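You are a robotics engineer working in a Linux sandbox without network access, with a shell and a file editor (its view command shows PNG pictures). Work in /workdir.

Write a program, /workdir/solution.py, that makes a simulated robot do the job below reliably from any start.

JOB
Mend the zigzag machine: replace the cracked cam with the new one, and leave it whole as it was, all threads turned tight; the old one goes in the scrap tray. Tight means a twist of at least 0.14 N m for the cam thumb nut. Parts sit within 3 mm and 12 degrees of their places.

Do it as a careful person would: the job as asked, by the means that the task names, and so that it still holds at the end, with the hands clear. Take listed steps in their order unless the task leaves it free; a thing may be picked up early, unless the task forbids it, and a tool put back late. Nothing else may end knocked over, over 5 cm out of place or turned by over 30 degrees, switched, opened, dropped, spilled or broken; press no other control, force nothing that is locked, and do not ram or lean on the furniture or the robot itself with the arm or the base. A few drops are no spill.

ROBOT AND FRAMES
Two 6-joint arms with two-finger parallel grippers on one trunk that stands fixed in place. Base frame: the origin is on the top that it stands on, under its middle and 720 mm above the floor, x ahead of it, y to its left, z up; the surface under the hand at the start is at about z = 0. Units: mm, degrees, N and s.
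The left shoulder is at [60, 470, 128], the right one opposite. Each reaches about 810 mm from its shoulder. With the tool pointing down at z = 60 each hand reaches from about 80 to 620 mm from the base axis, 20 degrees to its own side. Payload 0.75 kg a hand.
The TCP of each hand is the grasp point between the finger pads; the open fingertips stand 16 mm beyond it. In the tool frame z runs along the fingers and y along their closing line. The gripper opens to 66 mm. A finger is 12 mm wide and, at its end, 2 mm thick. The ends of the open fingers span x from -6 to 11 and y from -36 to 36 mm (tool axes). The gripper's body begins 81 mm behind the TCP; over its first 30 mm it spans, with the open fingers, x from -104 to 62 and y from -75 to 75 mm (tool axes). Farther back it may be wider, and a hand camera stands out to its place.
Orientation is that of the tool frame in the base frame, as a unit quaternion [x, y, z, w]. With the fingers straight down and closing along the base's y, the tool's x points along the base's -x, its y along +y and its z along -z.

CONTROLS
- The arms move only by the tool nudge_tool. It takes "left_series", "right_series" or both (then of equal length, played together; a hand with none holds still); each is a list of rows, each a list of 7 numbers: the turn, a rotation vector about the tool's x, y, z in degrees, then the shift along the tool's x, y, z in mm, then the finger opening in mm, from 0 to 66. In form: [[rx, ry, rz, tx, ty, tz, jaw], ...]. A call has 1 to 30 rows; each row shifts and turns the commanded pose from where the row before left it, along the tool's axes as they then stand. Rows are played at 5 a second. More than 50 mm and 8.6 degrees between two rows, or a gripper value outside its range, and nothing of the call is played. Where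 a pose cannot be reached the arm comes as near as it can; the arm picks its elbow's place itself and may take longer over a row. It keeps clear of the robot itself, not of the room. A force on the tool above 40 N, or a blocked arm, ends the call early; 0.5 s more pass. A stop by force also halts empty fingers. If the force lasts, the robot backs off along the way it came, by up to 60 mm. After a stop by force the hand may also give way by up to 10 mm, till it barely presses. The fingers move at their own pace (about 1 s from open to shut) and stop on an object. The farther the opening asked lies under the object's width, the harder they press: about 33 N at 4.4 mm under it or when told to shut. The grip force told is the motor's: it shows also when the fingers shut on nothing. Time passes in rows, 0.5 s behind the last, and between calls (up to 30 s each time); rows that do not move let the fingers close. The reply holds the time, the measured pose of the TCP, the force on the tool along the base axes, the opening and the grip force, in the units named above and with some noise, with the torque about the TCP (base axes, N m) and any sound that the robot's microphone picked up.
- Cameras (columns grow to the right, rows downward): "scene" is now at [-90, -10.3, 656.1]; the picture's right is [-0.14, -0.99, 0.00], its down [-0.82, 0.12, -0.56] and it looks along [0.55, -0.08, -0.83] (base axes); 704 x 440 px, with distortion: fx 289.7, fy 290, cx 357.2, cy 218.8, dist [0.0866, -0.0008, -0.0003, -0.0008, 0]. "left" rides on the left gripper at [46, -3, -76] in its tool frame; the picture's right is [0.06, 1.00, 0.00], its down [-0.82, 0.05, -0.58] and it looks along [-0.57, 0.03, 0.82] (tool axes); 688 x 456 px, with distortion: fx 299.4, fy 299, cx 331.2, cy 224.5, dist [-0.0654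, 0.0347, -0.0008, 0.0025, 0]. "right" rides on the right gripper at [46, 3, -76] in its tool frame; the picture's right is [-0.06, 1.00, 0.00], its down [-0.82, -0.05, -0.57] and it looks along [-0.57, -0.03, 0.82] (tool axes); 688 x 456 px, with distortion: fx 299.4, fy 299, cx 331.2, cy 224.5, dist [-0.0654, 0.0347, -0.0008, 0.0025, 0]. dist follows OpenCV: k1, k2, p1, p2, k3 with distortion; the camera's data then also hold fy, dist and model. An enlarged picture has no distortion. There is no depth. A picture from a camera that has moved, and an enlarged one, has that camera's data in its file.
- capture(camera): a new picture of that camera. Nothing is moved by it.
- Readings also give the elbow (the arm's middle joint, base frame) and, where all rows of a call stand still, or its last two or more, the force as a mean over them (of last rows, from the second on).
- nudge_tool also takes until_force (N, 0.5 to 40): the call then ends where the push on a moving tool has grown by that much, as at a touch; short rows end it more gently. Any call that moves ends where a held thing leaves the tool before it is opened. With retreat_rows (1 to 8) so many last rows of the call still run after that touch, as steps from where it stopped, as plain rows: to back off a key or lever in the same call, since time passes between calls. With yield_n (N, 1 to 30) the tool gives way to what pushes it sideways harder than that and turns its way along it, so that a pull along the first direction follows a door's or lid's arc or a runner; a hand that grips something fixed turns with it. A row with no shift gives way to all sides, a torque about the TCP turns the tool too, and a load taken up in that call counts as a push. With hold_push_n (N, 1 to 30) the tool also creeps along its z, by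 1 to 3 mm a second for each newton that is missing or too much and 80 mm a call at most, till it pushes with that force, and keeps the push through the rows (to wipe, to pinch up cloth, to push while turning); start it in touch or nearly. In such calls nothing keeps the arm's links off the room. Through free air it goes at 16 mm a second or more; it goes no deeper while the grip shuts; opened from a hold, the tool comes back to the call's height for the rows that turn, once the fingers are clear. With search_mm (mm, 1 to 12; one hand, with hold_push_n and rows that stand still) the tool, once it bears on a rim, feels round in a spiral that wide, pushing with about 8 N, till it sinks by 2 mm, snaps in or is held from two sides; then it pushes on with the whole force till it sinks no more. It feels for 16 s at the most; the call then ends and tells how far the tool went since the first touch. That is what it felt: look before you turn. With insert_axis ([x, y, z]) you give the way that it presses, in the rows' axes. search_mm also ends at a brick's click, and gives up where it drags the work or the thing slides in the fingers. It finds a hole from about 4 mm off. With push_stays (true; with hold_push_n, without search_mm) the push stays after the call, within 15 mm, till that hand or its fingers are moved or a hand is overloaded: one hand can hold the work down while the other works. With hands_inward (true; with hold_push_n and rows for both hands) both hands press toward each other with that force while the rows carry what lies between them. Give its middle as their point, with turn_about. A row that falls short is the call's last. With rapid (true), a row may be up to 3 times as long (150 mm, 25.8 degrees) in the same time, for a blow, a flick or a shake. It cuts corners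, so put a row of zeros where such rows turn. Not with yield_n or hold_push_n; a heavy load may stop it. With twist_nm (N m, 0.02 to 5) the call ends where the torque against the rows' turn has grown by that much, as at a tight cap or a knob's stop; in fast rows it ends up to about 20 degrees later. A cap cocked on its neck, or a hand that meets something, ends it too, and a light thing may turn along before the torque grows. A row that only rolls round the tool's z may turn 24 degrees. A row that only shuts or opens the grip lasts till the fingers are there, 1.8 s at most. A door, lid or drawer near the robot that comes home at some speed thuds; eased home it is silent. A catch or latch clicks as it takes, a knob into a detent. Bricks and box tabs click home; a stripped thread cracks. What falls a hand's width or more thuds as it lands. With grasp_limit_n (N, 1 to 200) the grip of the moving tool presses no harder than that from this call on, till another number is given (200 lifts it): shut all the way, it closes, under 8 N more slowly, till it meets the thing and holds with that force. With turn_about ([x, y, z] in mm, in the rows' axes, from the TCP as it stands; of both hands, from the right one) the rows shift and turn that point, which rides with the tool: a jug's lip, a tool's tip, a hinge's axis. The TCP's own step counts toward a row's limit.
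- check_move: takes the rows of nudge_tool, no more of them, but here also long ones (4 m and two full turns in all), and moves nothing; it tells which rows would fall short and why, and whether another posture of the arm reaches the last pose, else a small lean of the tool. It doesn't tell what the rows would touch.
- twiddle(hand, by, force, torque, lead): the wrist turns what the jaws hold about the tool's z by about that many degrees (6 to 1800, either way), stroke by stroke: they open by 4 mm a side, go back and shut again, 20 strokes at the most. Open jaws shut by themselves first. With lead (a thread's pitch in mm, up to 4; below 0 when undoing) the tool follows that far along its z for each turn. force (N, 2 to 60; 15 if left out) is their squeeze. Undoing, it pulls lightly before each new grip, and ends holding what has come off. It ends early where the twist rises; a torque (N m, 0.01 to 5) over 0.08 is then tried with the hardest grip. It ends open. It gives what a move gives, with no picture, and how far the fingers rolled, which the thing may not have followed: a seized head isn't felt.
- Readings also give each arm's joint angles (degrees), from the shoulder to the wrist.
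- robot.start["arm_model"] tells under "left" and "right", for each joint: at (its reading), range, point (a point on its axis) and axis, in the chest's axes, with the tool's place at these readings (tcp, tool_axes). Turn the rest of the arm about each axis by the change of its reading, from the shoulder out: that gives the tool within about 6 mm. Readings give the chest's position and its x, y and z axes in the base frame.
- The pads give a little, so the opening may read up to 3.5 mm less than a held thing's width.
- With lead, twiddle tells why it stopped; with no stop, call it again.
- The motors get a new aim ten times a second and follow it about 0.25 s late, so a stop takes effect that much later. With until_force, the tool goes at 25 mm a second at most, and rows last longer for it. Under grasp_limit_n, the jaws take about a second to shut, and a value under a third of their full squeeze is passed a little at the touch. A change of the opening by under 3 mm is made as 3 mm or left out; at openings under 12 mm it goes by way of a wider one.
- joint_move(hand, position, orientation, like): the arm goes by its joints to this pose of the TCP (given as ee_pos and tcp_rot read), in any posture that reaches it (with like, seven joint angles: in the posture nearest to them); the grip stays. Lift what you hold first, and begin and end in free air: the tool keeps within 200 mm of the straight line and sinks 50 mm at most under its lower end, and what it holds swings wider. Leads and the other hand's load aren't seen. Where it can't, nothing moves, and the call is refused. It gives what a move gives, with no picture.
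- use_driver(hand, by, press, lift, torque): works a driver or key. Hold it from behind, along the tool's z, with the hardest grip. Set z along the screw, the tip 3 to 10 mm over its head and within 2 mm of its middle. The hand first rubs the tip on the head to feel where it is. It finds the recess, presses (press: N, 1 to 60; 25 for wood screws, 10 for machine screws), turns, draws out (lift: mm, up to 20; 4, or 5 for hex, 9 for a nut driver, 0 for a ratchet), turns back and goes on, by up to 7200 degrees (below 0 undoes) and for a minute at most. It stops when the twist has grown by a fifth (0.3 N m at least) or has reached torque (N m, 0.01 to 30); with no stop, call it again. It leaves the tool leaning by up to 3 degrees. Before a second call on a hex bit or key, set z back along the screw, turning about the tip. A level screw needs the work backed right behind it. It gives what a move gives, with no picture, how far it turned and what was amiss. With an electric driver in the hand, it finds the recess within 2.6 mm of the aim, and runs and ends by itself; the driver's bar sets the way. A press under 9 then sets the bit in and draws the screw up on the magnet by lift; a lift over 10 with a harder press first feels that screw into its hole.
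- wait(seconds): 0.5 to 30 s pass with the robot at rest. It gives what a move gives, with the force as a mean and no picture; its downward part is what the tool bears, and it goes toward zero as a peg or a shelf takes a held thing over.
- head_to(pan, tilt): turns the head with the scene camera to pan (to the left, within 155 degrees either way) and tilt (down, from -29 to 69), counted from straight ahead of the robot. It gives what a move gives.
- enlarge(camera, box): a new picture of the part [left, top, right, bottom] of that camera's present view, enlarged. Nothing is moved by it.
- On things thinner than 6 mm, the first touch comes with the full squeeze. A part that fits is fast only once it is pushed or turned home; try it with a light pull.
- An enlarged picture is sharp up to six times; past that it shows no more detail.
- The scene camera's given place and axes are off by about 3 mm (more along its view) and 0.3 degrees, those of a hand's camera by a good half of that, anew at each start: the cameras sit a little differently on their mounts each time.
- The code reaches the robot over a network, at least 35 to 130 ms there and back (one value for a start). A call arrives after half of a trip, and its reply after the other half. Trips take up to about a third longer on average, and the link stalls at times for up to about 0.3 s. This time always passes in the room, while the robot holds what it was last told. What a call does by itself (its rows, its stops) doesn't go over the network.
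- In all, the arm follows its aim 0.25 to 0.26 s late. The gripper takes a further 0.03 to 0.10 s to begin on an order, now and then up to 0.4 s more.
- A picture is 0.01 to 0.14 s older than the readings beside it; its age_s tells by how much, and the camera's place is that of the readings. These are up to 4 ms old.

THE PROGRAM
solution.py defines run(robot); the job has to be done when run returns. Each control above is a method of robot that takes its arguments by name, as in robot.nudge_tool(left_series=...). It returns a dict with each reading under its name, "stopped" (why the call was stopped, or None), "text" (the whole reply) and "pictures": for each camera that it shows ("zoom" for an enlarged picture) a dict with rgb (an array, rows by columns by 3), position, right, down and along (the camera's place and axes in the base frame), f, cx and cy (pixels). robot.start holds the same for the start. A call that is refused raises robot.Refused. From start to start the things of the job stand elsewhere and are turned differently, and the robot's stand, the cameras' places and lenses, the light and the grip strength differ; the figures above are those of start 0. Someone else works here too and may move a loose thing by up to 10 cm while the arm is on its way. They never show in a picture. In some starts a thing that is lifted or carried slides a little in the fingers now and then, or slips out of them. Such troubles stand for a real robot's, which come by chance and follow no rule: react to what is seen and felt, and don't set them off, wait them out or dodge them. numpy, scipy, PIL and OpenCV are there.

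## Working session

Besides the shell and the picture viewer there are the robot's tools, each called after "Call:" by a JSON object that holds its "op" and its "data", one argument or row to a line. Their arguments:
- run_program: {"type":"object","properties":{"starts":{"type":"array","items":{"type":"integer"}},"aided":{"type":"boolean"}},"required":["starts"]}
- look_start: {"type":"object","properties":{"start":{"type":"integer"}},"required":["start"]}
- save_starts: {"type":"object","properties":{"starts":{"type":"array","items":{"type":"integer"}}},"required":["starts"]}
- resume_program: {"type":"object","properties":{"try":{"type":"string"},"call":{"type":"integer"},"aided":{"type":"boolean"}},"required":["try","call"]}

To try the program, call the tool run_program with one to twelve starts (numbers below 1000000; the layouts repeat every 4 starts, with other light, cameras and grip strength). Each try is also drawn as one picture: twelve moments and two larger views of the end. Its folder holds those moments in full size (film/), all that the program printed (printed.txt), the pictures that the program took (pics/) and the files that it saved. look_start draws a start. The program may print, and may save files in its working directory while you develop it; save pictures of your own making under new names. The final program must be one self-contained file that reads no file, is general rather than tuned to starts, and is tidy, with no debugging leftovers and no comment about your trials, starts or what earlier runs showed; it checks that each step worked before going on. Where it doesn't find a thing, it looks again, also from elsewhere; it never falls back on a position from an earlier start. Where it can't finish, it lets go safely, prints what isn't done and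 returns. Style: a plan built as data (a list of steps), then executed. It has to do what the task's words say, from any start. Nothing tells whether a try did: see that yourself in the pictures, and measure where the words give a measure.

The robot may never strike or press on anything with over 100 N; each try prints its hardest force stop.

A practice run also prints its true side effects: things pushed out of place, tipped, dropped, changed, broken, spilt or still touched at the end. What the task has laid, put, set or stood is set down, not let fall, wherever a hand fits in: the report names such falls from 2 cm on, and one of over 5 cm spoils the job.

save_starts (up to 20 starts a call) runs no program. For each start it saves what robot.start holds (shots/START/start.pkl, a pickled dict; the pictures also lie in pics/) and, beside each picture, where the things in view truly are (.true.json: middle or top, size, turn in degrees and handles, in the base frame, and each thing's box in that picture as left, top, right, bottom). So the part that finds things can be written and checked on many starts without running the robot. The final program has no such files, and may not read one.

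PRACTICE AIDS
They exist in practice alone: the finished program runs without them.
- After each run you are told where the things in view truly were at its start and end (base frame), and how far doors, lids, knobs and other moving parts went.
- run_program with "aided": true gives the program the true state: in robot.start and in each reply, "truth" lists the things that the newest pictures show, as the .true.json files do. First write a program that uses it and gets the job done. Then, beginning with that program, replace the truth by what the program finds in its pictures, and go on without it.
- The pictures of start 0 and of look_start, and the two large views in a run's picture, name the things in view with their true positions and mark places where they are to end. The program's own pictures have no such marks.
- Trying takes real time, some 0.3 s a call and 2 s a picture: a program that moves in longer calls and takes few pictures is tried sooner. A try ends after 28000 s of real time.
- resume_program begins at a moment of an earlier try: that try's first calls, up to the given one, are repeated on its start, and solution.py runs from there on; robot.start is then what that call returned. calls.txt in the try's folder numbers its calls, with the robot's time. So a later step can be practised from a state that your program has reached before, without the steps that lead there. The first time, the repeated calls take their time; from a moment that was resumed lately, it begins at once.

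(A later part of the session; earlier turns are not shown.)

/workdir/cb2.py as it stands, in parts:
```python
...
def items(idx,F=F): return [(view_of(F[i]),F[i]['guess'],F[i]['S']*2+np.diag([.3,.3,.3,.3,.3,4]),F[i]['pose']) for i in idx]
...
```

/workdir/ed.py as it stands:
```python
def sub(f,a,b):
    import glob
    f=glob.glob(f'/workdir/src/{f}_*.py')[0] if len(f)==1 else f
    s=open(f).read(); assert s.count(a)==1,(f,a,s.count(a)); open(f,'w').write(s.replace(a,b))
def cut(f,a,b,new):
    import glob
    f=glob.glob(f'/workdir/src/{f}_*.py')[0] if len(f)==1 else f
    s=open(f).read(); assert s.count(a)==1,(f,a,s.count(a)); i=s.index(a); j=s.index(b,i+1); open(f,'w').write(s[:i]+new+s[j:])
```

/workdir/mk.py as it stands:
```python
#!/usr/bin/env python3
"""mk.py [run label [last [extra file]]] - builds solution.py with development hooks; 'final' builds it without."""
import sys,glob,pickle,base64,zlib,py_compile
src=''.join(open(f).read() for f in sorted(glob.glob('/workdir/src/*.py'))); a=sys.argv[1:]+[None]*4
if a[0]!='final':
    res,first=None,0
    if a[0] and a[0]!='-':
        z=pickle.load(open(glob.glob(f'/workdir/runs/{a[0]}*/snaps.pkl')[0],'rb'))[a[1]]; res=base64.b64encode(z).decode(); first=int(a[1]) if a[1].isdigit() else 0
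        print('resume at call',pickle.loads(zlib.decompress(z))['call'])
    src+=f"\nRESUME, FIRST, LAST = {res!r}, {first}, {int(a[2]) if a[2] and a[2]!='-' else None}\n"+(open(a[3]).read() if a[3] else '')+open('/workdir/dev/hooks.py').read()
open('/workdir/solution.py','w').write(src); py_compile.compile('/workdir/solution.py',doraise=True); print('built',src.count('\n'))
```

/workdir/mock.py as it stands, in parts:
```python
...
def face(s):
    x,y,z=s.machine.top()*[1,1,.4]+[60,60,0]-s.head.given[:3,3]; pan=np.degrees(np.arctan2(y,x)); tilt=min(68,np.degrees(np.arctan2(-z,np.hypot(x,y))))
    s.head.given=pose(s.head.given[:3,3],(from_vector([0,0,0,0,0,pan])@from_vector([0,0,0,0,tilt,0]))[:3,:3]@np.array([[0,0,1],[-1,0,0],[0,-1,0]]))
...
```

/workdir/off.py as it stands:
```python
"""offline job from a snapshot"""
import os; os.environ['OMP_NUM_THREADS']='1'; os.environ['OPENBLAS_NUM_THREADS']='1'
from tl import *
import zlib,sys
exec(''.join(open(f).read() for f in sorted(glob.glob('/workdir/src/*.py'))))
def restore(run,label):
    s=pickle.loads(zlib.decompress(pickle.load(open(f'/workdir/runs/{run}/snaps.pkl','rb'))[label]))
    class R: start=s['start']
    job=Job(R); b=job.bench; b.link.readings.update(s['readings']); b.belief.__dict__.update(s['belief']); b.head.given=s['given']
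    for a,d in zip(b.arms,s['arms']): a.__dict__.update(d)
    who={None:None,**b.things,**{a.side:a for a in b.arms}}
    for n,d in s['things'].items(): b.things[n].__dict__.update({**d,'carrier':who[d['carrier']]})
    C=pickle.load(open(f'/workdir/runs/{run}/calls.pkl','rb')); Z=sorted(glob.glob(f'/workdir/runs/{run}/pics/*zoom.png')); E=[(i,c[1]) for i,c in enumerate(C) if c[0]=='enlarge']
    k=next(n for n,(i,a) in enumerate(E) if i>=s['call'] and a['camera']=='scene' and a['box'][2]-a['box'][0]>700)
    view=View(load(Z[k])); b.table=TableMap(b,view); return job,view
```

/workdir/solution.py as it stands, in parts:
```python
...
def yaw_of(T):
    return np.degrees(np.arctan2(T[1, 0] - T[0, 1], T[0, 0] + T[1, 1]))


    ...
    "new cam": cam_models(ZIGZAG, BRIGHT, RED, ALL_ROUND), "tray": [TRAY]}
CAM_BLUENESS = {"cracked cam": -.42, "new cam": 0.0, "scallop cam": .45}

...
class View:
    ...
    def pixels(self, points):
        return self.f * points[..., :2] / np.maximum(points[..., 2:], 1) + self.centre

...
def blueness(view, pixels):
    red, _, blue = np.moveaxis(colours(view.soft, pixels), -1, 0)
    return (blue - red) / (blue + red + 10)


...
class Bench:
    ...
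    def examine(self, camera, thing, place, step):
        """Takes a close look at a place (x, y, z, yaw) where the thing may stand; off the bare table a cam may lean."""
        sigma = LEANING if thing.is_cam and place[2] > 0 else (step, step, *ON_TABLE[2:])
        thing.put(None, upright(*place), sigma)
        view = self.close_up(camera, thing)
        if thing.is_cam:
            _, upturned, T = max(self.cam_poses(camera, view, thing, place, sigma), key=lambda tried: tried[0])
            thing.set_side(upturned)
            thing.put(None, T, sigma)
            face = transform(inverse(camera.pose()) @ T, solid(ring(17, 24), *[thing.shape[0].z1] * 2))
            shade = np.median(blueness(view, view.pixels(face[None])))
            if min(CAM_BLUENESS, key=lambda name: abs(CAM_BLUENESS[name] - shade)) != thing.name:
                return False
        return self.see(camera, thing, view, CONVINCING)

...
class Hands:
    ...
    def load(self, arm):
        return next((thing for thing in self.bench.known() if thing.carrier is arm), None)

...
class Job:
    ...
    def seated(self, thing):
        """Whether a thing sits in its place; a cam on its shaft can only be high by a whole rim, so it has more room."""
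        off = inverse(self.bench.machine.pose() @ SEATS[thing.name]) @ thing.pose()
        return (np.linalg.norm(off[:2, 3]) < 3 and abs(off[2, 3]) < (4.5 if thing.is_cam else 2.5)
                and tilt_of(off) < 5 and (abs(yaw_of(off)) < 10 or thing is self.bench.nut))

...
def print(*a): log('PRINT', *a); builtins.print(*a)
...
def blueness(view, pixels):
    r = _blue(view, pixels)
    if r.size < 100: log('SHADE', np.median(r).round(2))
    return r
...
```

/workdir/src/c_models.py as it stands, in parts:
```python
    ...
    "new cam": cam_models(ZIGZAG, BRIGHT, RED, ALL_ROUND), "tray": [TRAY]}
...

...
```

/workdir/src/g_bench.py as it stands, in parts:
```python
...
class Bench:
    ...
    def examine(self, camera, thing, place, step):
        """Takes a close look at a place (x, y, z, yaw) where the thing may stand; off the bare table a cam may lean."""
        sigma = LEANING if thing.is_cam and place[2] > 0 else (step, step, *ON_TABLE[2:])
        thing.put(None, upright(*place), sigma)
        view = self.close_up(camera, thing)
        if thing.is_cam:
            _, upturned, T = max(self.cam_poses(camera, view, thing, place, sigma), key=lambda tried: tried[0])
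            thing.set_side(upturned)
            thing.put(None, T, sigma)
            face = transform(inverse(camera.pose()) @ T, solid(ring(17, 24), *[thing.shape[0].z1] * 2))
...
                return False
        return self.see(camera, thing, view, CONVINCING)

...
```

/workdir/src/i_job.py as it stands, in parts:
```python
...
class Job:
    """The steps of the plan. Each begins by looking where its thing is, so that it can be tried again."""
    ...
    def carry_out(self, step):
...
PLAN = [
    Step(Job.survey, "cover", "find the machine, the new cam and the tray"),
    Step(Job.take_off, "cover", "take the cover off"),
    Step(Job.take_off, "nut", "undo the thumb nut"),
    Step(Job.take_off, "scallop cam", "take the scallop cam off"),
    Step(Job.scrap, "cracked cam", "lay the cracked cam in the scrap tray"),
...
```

```bash
cd /workdir && python3 - <<'E'
import sys; sys.path.insert(0,'/workdir')
from ed import *
sub('c', 'CAM_BLUENESS = {"cracked cam": -.42, "new cam": 0.0, "scallop cam": .45}', 'CAM_BLUENESS = {"cracked cam": (-1, -.13), "new cam": (-.25, .15), "scallop cam": (.08, 1)}  # wide, to allow for glare')
sub('g', """            shade = np.median(blueness(view, view.pixels(face[None])))
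            if min(CAM_BLUENESS, key=lambda name: abs(CAM_BLUENESS[name] - shade)) != thing.name:
""", """            least, most = CAM_BLUENESS[thing.name]
            if not least < np.median(blueness(view, view.pixels(face[None]))) < most:
""")
E
grep -n "half\|width / 2" src/i_job.py; grep -n CAM_LEANS src/c_models.py | head -1
for k in 14 15 19 22; do python3 - <<E
import pickle,zlib
s=pickle.load(open('runs/055_start$k/snaps.pkl','rb'))
print($k,{l:pickle.loads(zlib.decompress(z))['call'] for l,z in s.items()})
E
done; cat > dev/from.py <<'E'
FEW = 4
def experiment(robot):
    job = Job(robot)
    for step in PLAN[6:7]:
        print(step.text, job.carry_out(step))
E
./mk.py 055_start14 6 - ; sed -n '/^RESUME/p' solution.py | tail -c 20
```

```text
308:        if load and arm.set_jaw(0) < load.grip.width / 2:  # the fingers are empty, or have shut on the spindle
14:ALL_ROUND, CAM_LEANS = range(-180, 180, 15), (12, 0, 24, -12, -24, 36, 48)
14 {'0': 0, '1': 15, 's1': 15, '2': 42, 's2': 42, '3': 144, 's3': 144, 's4': 176, '4': 187, 's5': 187, 's6': 215, '5': 263, 's7': 263, '6': 327, 's8': 327, 's9': 334, 's10': 341, 's11': 348, 's12': 355, 's13': 362, 's14': 369, 's15': 376}
15 {'0': 0, '1': 15, 's1': 15, '2': 41, 's2': 41, '3': 154, 's3': 154, 's4': 184, '4': 257, 's5': 257, 's6': 292, '5': 331, 's7': 331, 's8': 353, 's9': 388, 's10': 426, '6': 485, 's11': 485, 's12': 587, '7': 652, 's13': 652, '8': 775, 's14': 775, '9': 818, 's15': 818}
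19 {'0': 0, '1': 15, 's1': 15, '2': 42, 's2': 42, '3': 157, 's3': 157, 's4': 189, 's5': 290, 's6': 391, 's7': 492, 's8': 593, 's9': 694, 's10': 795}
22 {'0': 0, '1': 15, 's1': 15, '2': 41, 's2': 41, '3': 147, 's3': 147, 's4': 177, '4': 188, 's5': 188, '5': 229, 's6': 229, 's7': 254, 's8': 284, '6': 348, 's9': 348, 's10': 355, 's11': 362, 's12': 369, 's13': 376, 's14': 383, 's15': 390, 's16': 397}
resume at call 327
built 1799
+BxcLQCY=', 6, None
```

```bash
cd /workdir && ./mk.py 055_start14 6 7
```

```text
resume at call 327
built 1799
```

Call:
{"op": "resume_program", "data": {
  "try": "055_start14",
  "call": 327,
  "aided": true
}}

```text
start 14: the program ran to its end; ended at 522 s after 56 calls; force stops 0; side effects: none; picture: runs/056_start14/film.png
truly, at the start (base frame, mm): new cam middle [165.0, 320.0, 8.0], turned -65.0 degrees; top cover middle [195.0, 57.0, 230.0], turned -90.0 degrees; scrap tray top [145.0, -260.0, 4.0], turned -90.0 degrees; leaflet middle [464.0, -315.0, 133.0], turned -74.0 degrees; fabric bolt middle [360.0, -800.0, 203.0], turned -91.0 degrees; scrap tray middle [145.0, -260.0, 13.0], turned -90.0 degrees
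truly, at the end (base frame, mm): new cam middle [195.0, 5.0, 209.0], turned -90.0 degrees; scallop cam middle [195.0, 5.0, 225.0], turned -97.0 degrees; top cover middle [535.0, 428.0, 40.0], turned -75.0 degrees; cam thumb nut middle [373.0, 376.0, 6.0], turned 106.0 degrees; cracked cam middle [149.0, -258.0, 12.0], turned -112.0 degrees; scrap tray top [145.0, -260.0, 4.0], turned -90.0 degrees; leaflet middle [464.0, -315.0, 133.0], turned -74.0 degrees; fabric bolt middle [360.0, -800.0, 203.0], turned -91.0 degrees; scrap tray middle [145.0, -260.0, 13.0], turned -90.0 degrees
Done: the new cam is in, the machine is whole and the cracked cam lies in the tray.
```

```bash
cd /workdir && ./mk.py 055_start22 6 7
```

```text
resume at call 348
built 1799
```

Call:
{"op": "resume_program", "data": {
  "try": "055_start22",
  "call": 348,
  "aided": true
}}

```text
start 22: the program ran to its end; ended at 584 s after 91 calls; force stops 0; side effects: none; picture: runs/057_start22/film.png
truly, at the start (base frame, mm): new cam middle [165.0, 320.0, 8.0], turned -65.0 degrees; top cover middle [195.0, 57.0, 230.0], turned -90.0 degrees; scrap tray top [145.0, -260.0, 4.0], turned -90.0 degrees; leaflet middle [464.0, -315.0, 133.0], turned -74.0 degrees; fabric bolt middle [360.0, -800.0, 203.0], turned -91.0 degrees; scrap tray middle [145.0, -260.0, 13.0], turned -90.0 degrees
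truly, at the end (base frame, mm): new cam middle [195.0, 5.0, 209.0], turned -90.0 degrees; scallop cam middle [195.0, 5.0, 225.0], turned -90.0 degrees; top cover middle [515.0, 442.0, 40.0], turned -60.0 degrees; cam thumb nut middle [369.0, 379.0, 6.0], turned 106.0 degrees; cracked cam middle [151.0, -259.0, 12.0], turned -112.0 degrees; scrap tray top [145.0, -260.0, 4.0], turned -90.0 degrees; leaflet middle [464.0, -315.0, 133.0], turned -74.0 degrees; fabric bolt middle [360.0, -800.0, 203.0], turned -91.0 degrees; scrap tray middle [145.0, -260.0, 13.0], turned -90.0 degrees
put the scallop cam back: the scallop cam had to be moved to a handier place first
Done: the new cam is in, the machine is whole and the cracked cam lies in the tray.
```

```bash
cd /workdir && cat > dev/rest.py <<'E'
FEW = 4
def experiment(robot):
    job = Job(robot)
    for step in PLAN[3:7]:
        print(step.text, job.carry_out(step))
E
./mk.py 055_start19 s4 - dev/rest.py
```

```text
resume at call 189
built 1804
```

Call:
{"op": "resume_program", "data": {
  "try": "055_start19",
  "call": 189,
  "aided": true
}}

```text
start 19: the program ran to its end; ended at 403 s after 137 calls; force stops 0; side effects: none; picture: runs/058_start19/film.png
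truly, at the start (base frame, mm): new cam middle [165.0, 320.0, 8.0], turned -65.0 degrees; top cover middle [195.0, 57.0, 230.0], turned -90.0 degrees; scrap tray top [145.0, -260.0, 4.0], turned -90.0 degrees; leaflet middle [427.0, -336.0, 133.0], turned -93.0 degrees; fabric bolt middle [360.0, -800.0, 203.0], turned -91.0 degrees; scrap tray middle [145.0, -260.0, 13.0], turned -90.0 degrees
truly, at the end (base frame, mm): new cam middle [195.0, 5.0, 209.0], turned -91.0 degrees; scallop cam middle [-31.0, 109.0, 8.0], turned -8.0 degrees; top cover middle [509.0, 446.0, 40.0], turned -59.0 degrees; cam thumb nut middle [364.0, 381.0, 6.0], turned 105.0 degrees; cracked cam middle [148.0, -257.0, 12.0], turned -110.0 degrees; scrap tray top [145.0, -260.0, 4.0], turned -90.0 degrees; leaflet middle [427.0, -336.0, 133.0], turned -93.0 degrees; fabric bolt middle [360.0, -800.0, 203.0], turned -91.0 degrees; scrap tray middle [145.0, -260.0, 13.0], turned -90.0 degrees
take the scallop cam off True
lay the cracked cam in the scrap tray True
fit the new cam True
put the scallop cam back: no hand can bring the scallop cam to a free place
put the scallop cam back: no hand can bring the scallop cam to a free place
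put the scallop cam back: no hand can bring the scallop cam to a free place
put the scallop cam back: no hand can bring the scallop cam to a free place
put the scallop cam back False
```

```bash
cd /workdir && python3 - <<'E'
import sys; sys.path.insert(0,'/workdir')
from ed import *
sub('i', "abs(yaw_of(off)) < 10 or", "abs(yaw_of(off)) < 8 or")
E
./mk.py final && cp solution.py final_059.py && rm -rf src_059 && cp -r src src_059; python3 -m pyflakes solution.py; awk 'length>125{print FILENAME": "FNR": "length}' solution.py; grep -n -i -E "trial|start [0-9]|run [0-9]|debug|truth|open\(|pickle" solution.py; diff <(cat src_045/*.py) solution.py | grep -c '^[<>]'; sed -n '/def free_hand/,/def free_hands/p' solution.py; timeout 500 python3 mock.py 0:2 2>&1 | tail -8
```

```text
built 1682
440:        def trial(x):
444:        J = derivative(trial, now)
248
    def free_hand(self, arm):
        """Leaves what the hand holds in a safe place and draws the hand back."""
        hands, load = self.hands, self.hands.load(arm)
        if load and arm.set_jaw(0) < load.grip.width / 2:  # the fingers are empty, or have shut on the spindle
            load.lose()
        if hands.load(arm):
            try:
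                hands.lift(load)
            except Trouble:
                hands.let_go(load, self.bench.machine if on_deck(load.pose()) else None, UNSURE)
            else:
                hands.leave(load, hands.choose_aside(load).target)
        elif arm.jaw == 0 and arm.opening() > 2:
            arm.set_jaw(min(66, arm.opening() + 14))
        hands.rest(arm)

    def free_hands(self):
  0 ok   m(195,5,0) cam(165,320,-131) tray(145,-260,0) leaf[ 432. -310.] [] 
  1 ok   m(244,-23,-1) cam(204,-247,93) tray(215,336,-2) leaf[507. 354.] [] 
python3.13: No module named pyflakes
```

```bash
cd /workdir && python3 - <<'E'
import ast,re
s=open('solution.py').read(); t=ast.parse(s)
names=[n.name for n in ast.walk(t) if isinstance(n,(ast.FunctionDef,ast.ClassDef))]+[x.id for n in t.body if isinstance(n,ast.Assign) for tg in n.targets for x in ast.walk(tg) if isinstance(x,ast.Name)]
print([n for n in names if len(re.findall(r'\b'+n+r'\b',s))<2 and n not in('run',) and not n.startswith('__')])
import builtins
defined=set(names)|set(dir(builtins))|{'np','cv2','ndimage','Rotation','namedtuple'}|{x.id for x in ast.walk(t) if isinstance(x,ast.Name) and isinstance(x.ctx,ast.Store)}|{a.arg for a in ast.walk(t) if isinstance(a,ast.arg)}|{h.name for h in ast.walk(t) if isinstance(h,ast.ExceptHandler)}
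print({x.id for x in ast.walk(t) if isinstance(x,ast.Name)}-defined)
E
cmp solution.py final_059.py && echo same
```

```text
[]
set()
same
```

Call:
{"op": "run_program", "data": {
  "starts": [151,152,153,154,155,156,157,158,159,160,161,162]
}}

```text
start 151: the program ran to its end; ended at 719 s after 518 calls; force stops 0; side effects: none; picture: runs/059_start151/film.png
truly, at the start (base frame, mm): new cam middle [165.0, 320.0, 8.0], turned -65.0 degrees; top cover middle [195.0, 57.0, 230.0], turned -90.0 degrees; scrap tray top [145.0, -260.0, 4.0], turned -90.0 degrees; leaflet middle [427.0, -336.0, 133.0], turned -93.0 degrees; fabric bolt middle [360.0, -800.0, 203.0], turned -91.0 degrees; scrap tray middle [145.0, -260.0, 13.0], turned -90.0 degrees
truly, at the end (base frame, mm): top cover middle [195.0, 57.0, 230.0], turned -90.0 degrees; cracked cam middle [147.0, -256.0, 12.0], turned -111.0 degrees; scrap tray top [145.0, -260.0, 4.0], turned -90.0 degrees; leaflet middle [427.0, -336.0, 133.0], turned -93.0 degrees; fabric bolt middle [360.0, -800.0, 203.0], turned -91.0 degrees; scrap tray middle [145.0, -260.0, 13.0], turned -90.0 degrees
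the nut holds a twist of 0.29 N m
Done: the new cam is in, the machine is whole and the cracked cam lies in the tray.

start 152: the program ran to its end; ended at 677 s after 704 calls; force stops 0; side effects: none; picture: runs/059_start152/film.png
truly, at the start (base frame, mm): new cam middle [165.0, 320.0, 8.0], turned -65.0 degrees; top cover middle [195.0, 57.0, 230.0], turned -90.0 degrees; scrap tray top [145.0, -260.0, 4.0], turned -90.0 degrees; leaflet middle [411.0, -307.0, 133.0], turned -86.0 degrees; fabric bolt middle [360.0, -800.0, 203.0], turned -91.0 degrees; scrap tray middle [145.0, -260.0, 13.0], turned -90.0 degrees
truly, at the end (base frame, mm): top cover middle [196.0, 58.0, 230.0], turned -90.0 degrees; cracked cam middle [149.0, -258.0, 12.0], turned -111.0 degrees; scrap tray top [145.0, -260.0, 4.0], turned -90.0 degrees; leaflet middle [411.0, -307.0, 133.0], turned -86.0 degrees; fabric bolt middle [360.0, -800.0, 203.0], turned -91.0 degrees; scrap tray middle [145.0, -260.0, 13.0], turned -90.0 degrees
the nut holds a twist of 0.24 N m
Done: the new cam is in, the machine is whole and the cracked cam lies in the tray.

start 153: the program ran to its end; ended at 667 s after 498 calls; force stops 0; side effects: none; picture: runs/059_start153/film.png
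truly, at the start (base frame, mm): new cam middle [165.0, 320.0, 8.0], turned -65.0 degrees; top cover middle [195.0, 57.0, 230.0], turned -90.0 degrees; scrap tray top [145.0, -260.0, 4.0], turned -90.0 degrees; leaflet middle [425.0, -315.0, 133.0], turned -81.0 degrees; fabric bolt middle [360.0, -800.0, 203.0], turned -91.0 degrees; scrap tray middle [145.0, -260.0, 13.0], turned -90.0 degrees
truly, at the end (base frame, mm): top cover middle [195.0, 58.0, 230.0], turned -90.0 degrees; cracked cam middle [147.0, -255.0, 12.0], turned -110.0 degrees; scrap tray top [145.0, -260.0, 4.0], turned -90.0 degrees; leaflet middle [425.0, -315.0, 133.0], turned -81.0 degrees; fabric bolt middle [360.0, -800.0, 203.0], turned -91.0 degrees; scrap tray middle [145.0, -260.0, 13.0], turned -90.0 degrees
the nut holds a twist of 0.31 N m
Done: the new cam is in, the machine is whole and the cracked cam lies in the tray.

start 154: the program ran to its end; ended at 676 s after 496 calls; force stops 0; side effects: none; picture: runs/059_start154/film.png
truly, at the start (base frame, mm): new cam middle [165.0, 320.0, 8.0], turned -65.0 degrees; top cover middle [195.0, 57.0, 230.0], turned -90.0 degrees; scrap tray top [145.0, -260.0, 4.0], turned -90.0 degrees; leaflet middle [464.0, -315.0, 133.0], turned -74.0 degrees; fabric bolt middle [360.0, -800.0, 203.0], turned -91.0 degrees; scrap tray middle [145.0, -260.0, 13.0], turned -90.0 degrees
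truly, at the end (base frame, mm): top cover middle [195.0, 57.0, 230.0], turned -90.0 degrees; cracked cam middle [150.0, -263.0, 12.0], turned -111.0 degrees; scrap tray top [145.0, -260.0, 4.0], turned -90.0 degrees; leaflet middle [464.0, -315.0, 133.0], turned -74.0 degrees; fabric bolt middle [360.0, -800.0, 203.0], turned -91.0 degrees; scrap tray middle [145.0, -260.0, 13.0], turned -90.0 degrees
the nut holds a twist of 0.26 N m
Done: the new cam is in, the machine is whole and the cracked cam lies in the tray.

start 155: the program ran to its end; ended at 690 s after 518 calls; force stops 0; side effects: none; picture: runs/059_start155/film.png
truly, at the start (base frame, mm): new cam middle [165.0, 320.0, 8.0], turned -65.0 degrees; top cover middle [195.0, 57.0, 230.0], turned -90.0 degrees; scrap tray top [145.0, -260.0, 4.0], turned -90.0 degrees; leaflet middle [427.0, -336.0, 133.0], turned -93.0 degrees; fabric bolt middle [360.0, -800.0, 203.0], turned -91.0 degrees; scrap tray middle [145.0, -260.0, 13.0], turned -90.0 degrees
truly, at the end (base frame, mm): top cover middle [195.0, 57.0, 230.0], turned -90.0 degrees; cracked cam middle [147.0, -256.0, 12.0], turned -111.0 degrees; scrap tray top [145.0, -260.0, 4.0], turned -90.0 degrees; leaflet middle [427.0, -336.0, 133.0], turned -93.0 degrees; fabric bolt middle [360.0, -800.0, 203.0], turned -91.0 degrees; scrap tray middle [145.0, -260.0, 13.0], turned -90.0 degrees
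the nut holds a twist of 0.22 N m
Done: the new cam is in, the machine is whole and the cracked cam lies in the tray.

start 156: the program ran to its end; ended at 733 s after 517 calls; force stops 0; side effects: none; picture: runs/059_start156/film.png
truly, at the start (base frame, mm): new cam middle [165.0, 320.0, 8.0], turned -65.0 degrees; top cover middle [195.0, 57.0, 230.0], turned -90.0 degrees; scrap tray top [145.0, -260.0, 4.0], turned -90.0 degrees; leaflet middle [411.0, -307.0, 133.0], turned -86.0 degrees; fabric bolt middle [360.0, -800.0, 203.0], turned -91.0 degrees; scrap tray middle [145.0, -260.0, 13.0], turned -90.0 degrees
truly, at the end (base frame, mm): top cover middle [195.0, 57.0, 230.0], turned -90.0 degrees; cracked cam middle [149.0, -258.0, 12.0], turned -112.0 degrees; scrap tray top [145.0, -260.0, 4.0], turned -90.0 degrees; leaflet middle [411.0, -307.0, 133.0], turned -86.0 degrees; fabric bolt middle [360.0, -800.0, 203.0], turned -91.0 degrees; scrap tray middle [145.0, -260.0, 13.0], turned -90.0 degrees
the nut holds a twist of 0.24 N m
Done: the new cam is in, the machine is whole and the cracked cam lies in the tray.

start 157: the program ran to its end; ended at 684 s after 615 calls; force stops 0; side effects: none; picture: runs/059_start157/film.png
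truly, at the start (base frame, mm): new cam middle [165.0, 320.0, 8.0], turned -65.0 degrees; top cover middle [195.0, 57.0, 230.0], turned -90.0 degrees; scrap tray top [145.0, -260.0, 4.0], turned -90.0 degrees; leaflet middle [425.0, -315.0, 133.0], turned -81.0 degrees; fabric bolt middle [360.0, -800.0, 203.0], turned -91.0 degrees; scrap tray middle [145.0, -260.0, 13.0], turned -90.0 degrees
truly, at the end (base frame, mm): top cover middle [195.0, 57.0, 230.0], turned -90.0 degrees; cracked cam middle [148.0, -254.0, 12.0], turned -111.0 degrees; scrap tray top [145.0, -260.0, 4.0], turned -90.0 degrees; leaflet middle [425.0, -315.0, 133.0], turned -81.0 degrees; fabric bolt middle [360.0, -800.0, 203.0], turned -91.0 degrees; scrap tray middle [145.0, -260.0, 13.0], turned -90.0 degrees
the nut holds a twist of 0.29 N m
Done: the new cam is in, the machine is whole and the cracked cam lies in the tray.

start 158: the program ran to its end; ended at 801 s after 610 calls; force stops 0; side effects: none; picture: runs/059_start158/film.png
truly, at the start (base frame, mm): new cam middle [165.0, 320.0, 8.0], turned -65.0 degrees; top cover middle [195.0, 57.0, 230.0], turned -90.0 degrees; scrap tray top [145.0, -260.0, 4.0], turned -90.0 degrees; leaflet middle [464.0, -315.0, 133.0], turned -74.0 degrees; fabric bolt middle [360.0, -800.0, 203.0], turned -91.0 degrees; scrap tray middle [145.0, -260.0, 13.0], turned -90.0 degrees
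truly, at the end (base frame, mm): top cover middle [195.0, 57.0, 230.0], turned -90.0 degrees; cracked cam middle [149.0, -257.0, 12.0], turned -111.0 degrees; scrap tray top [145.0, -260.0, 4.0], turned -90.0 degrees; leaflet middle [464.0, -315.0, 133.0], turned -74.0 degrees; fabric bolt middle [360.0, -800.0, 203.0], turned -91.0 degrees; scrap tray middle [145.0, -260.0, 13.0], turned -90.0 degrees
fit the new cam: the new cam is not where it was
the nut holds a twist of 0.24 N m
put the cover back: the left arm was stopped: stopped in row 6 (left hand): the held thing left the tool; the commanded pose is now the measured one
Done: the new cam is in, the machine is whole and the cracked cam lies in the tray.

start 159: the program ran to its end; ended at 734 s after 570 calls; force stops 0; side effects: none; picture: runs/059_start159/film.png
truly, at the start (base frame, mm): new cam middle [165.0, 320.0, 8.0], turned -65.0 degrees; top cover middle [195.0, 57.0, 230.0], turned -90.0 degrees; scrap tray top [145.0, -260.0, 4.0], turned -90.0 degrees; leaflet middle [427.0, -336.0, 133.0], turned -93.0 degrees; fabric bolt middle [360.0, -800.0, 203.0], turned -91.0 degrees; scrap tray middle [145.0, -260.0, 13.0], turned -90.0 degrees
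truly, at the end (base frame, mm): top cover middle [195.0, 57.0, 230.0], turned -90.0 degrees; cracked cam middle [149.0, -255.0, 12.0], turned -110.0 degrees; scrap tray top [145.0, -260.0, 4.0], turned -90.0 degrees; leaflet middle [427.0, -336.0, 133.0], turned -93.0 degrees; fabric bolt middle [360.0, -800.0, 203.0], turned -91.0 degrees; scrap tray middle [145.0, -260.0, 13.0], turned -90.0 degrees
fit the new cam: the new cam is not where it was
the nut holds a twist of 0.27 N m
Done: the new cam is in, the machine is whole and the cracked cam lies in the tray.

start 160: the program ran to its end; ended at 677 s after 676 calls; force stops 0; side effects: none; picture: runs/059_start160/film.png
truly, at the start (base frame, mm): new cam middle [165.0, 320.0, 8.0], turned -65.0 degrees; top cover middle [195.0, 57.0, 230.0], turned -90.0 degrees; scrap tray top [145.0, -260.0, 4.0], turned -90.0 degrees; leaflet middle [411.0, -307.0, 133.0], turned -86.0 degrees; fabric bolt middle [360.0, -800.0, 203.0], turned -91.0 degrees; scrap tray middle [145.0, -260.0, 13.0], turned -90.0 degrees
truly, at the end (base frame, mm): top cover middle [195.0, 57.0, 230.0], turned -90.0 degrees; cracked cam middle [148.0, -254.0, 12.0], turned -111.0 degrees; scrap tray top [145.0, -260.0, 4.0], turned -90.0 degrees; leaflet middle [411.0, -307.0, 133.0], turned -86.0 degrees; fabric bolt middle [360.0, -800.0, 203.0], turned -91.0 degrees; scrap tray middle [145.0, -260.0, 13.0], turned -90.0 degrees
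the nut holds a twist of 0.31 N m
Done: the new cam is in, the machine is whole and the cracked cam lies in the tray.

start 161: the program ran to its end; ended at 661 s after 495 calls; force stops 0; side effects: none; picture: runs/059_start161/film.png
truly, at the start (base frame, mm): new cam middle [165.0, 320.0, 8.0], turned -65.0 degrees; top cover middle [195.0, 57.0, 230.0], turned -90.0 degrees; scrap tray top [145.0, -260.0, 4.0], turned -90.0 degrees; leaflet middle [425.0, -315.0, 133.0], turned -81.0 degrees; fabric bolt middle [360.0, -800.0, 203.0], turned -91.0 degrees; scrap tray middle [145.0, -260.0, 13.0], turned -90.0 degrees
truly, at the end (base frame, mm): top cover middle [195.0, 58.0, 230.0], turned -90.0 degrees; cracked cam middle [148.0, -257.0, 12.0], turned -110.0 degrees; scrap tray top [145.0, -260.0, 4.0], turned -90.0 degrees; leaflet middle [425.0, -315.0, 133.0], turned -81.0 degrees; fabric bolt middle [360.0, -800.0, 203.0], turned -91.0 degrees; scrap tray middle [145.0, -260.0, 13.0], turned -90.0 degrees
put the scallop cam back: the scallop cam is not where it was
the nut holds a twist of 0.29 N m
Done: the new cam is in, the machine is whole and the cracked cam lies in the tray.

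start 162: the program ran to its end; ended at 695 s after 503 calls; force stops 0; side effects: none; picture: runs/059_start162/film.png
truly, at the start (base frame, mm): new cam middle [165.0, 320.0, 8.0], turned -65.0 degrees; top cover middle [195.0, 57.0, 230.0], turned -90.0 degrees; scrap tray top [145.0, -260.0, 4.0], turned -90.0 degrees; leaflet middle [464.0, -315.0, 133.0], turned -74.0 degrees; fabric bolt middle [360.0, -800.0, 203.0], turned -91.0 degrees; scrap tray middle [145.0, -260.0, 13.0], turned -90.0 degrees
truly, at the end (base frame, mm): top cover middle [195.0, 58.0, 230.0], turned -90.0 degrees; cracked cam middle [148.0, -257.0, 12.0], turned -111.0 degrees; scrap tray top [145.0, -260.0, 4.0], turned -90.0 degrees; leaflet middle [464.0, -315.0, 133.0], turned -74.0 degrees; fabric bolt middle [360.0, -800.0, 203.0], turned -91.0 degrees; scrap tray middle [145.0, -260.0, 13.0], turned -90.0 degrees
the nut holds a twist of 0.25 N m
Done: the new cam is in, the machine is whole and the cracked cam lies in the tray.
```

```bash
cd /workdir && cmp solution.py final_059.py && for k in 151 152 157 160; do echo -n "$k: "; grep -o -E "check_move|enlarge|nudge_tool|joint_move|head_to" runs/059_start$k/calls.txt | sort | uniq -c | tr '\n' ' '; echo; done; head -3 runs/059_start152/calls.txt | cut -c1-200; cat stack.py; python3 stack.py 059
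```

```text
151:      22 check_move     171 enlarge       2 head_to      10 joint_move     313 nudge_tool 
152:     231 check_move     170 enlarge       2 head_to      10 joint_move     291 nudge_tool 
157:     142 check_move     171 enlarge       2 head_to      10 joint_move     290 nudge_tool 
160:     207 check_move     170 enlarge       2 head_to      10 joint_move     287 nudge_tool 
1 0.1 s enlarge
2 1.7 s joint_move
3 1.7 s enlarge
import sys,glob,json,cv2,numpy as np
rows=[]
for d in sorted(glob.glob(f'runs/{sys.argv[1]}_start*'),key=lambda s:int(s.split('start')[1])):
    crops=[]; fs=[]
    for f in sorted(glob.glob(d+'/pics/*zoom.json')):
        j=json.load(open(f)); j=j.get('camera',j) if isinstance(j.get('camera'),dict) else j
        if j['position'][2]<600: continue
        R=np.array([j[k] for k in('right','down','along')]); P=lambda p:(lambda x:j['f']*x[:2]/x[2]+[j['cx'],j['cy']])(R@(np.array(p)-j['position']))
        c=P([195,5,220]); mid=P([195,57,220])
        if 800<j['f']<1500 and abs(mid-[352,220]).max()<70:
            h=int(j['f']*45/520); im=cv2.imread(f[:-4]+'png'); im=cv2.copyMakeBorder(im,200,200,200,200,0); x,y=(c+200).astype(int)
            im=cv2.resize(im[y-h:y+h,x-h:x+h],(125,125),interpolation=cv2.INTER_AREA); crops.append(np.clip(im*(140/im.mean()),0,255).astype('u1'))
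    # keep the views with the cover off (their border is not plain cream)
    crops=[c for c in crops if (c[...,2]>c[...,0].astype(int)+12).mean()<.6 or c.std()>45]
    crops=crops[:13]; row=np.hstack(crops+[np.zeros((125,125,3),'u1')]*(13-len(crops))); cv2.putText(row,d.split('start')[1],(2,14),0,.5,(0,0,255),2); rows.append(row)
cv2.imwrite('/tmp/stack.png',np.vstack(rows))
```

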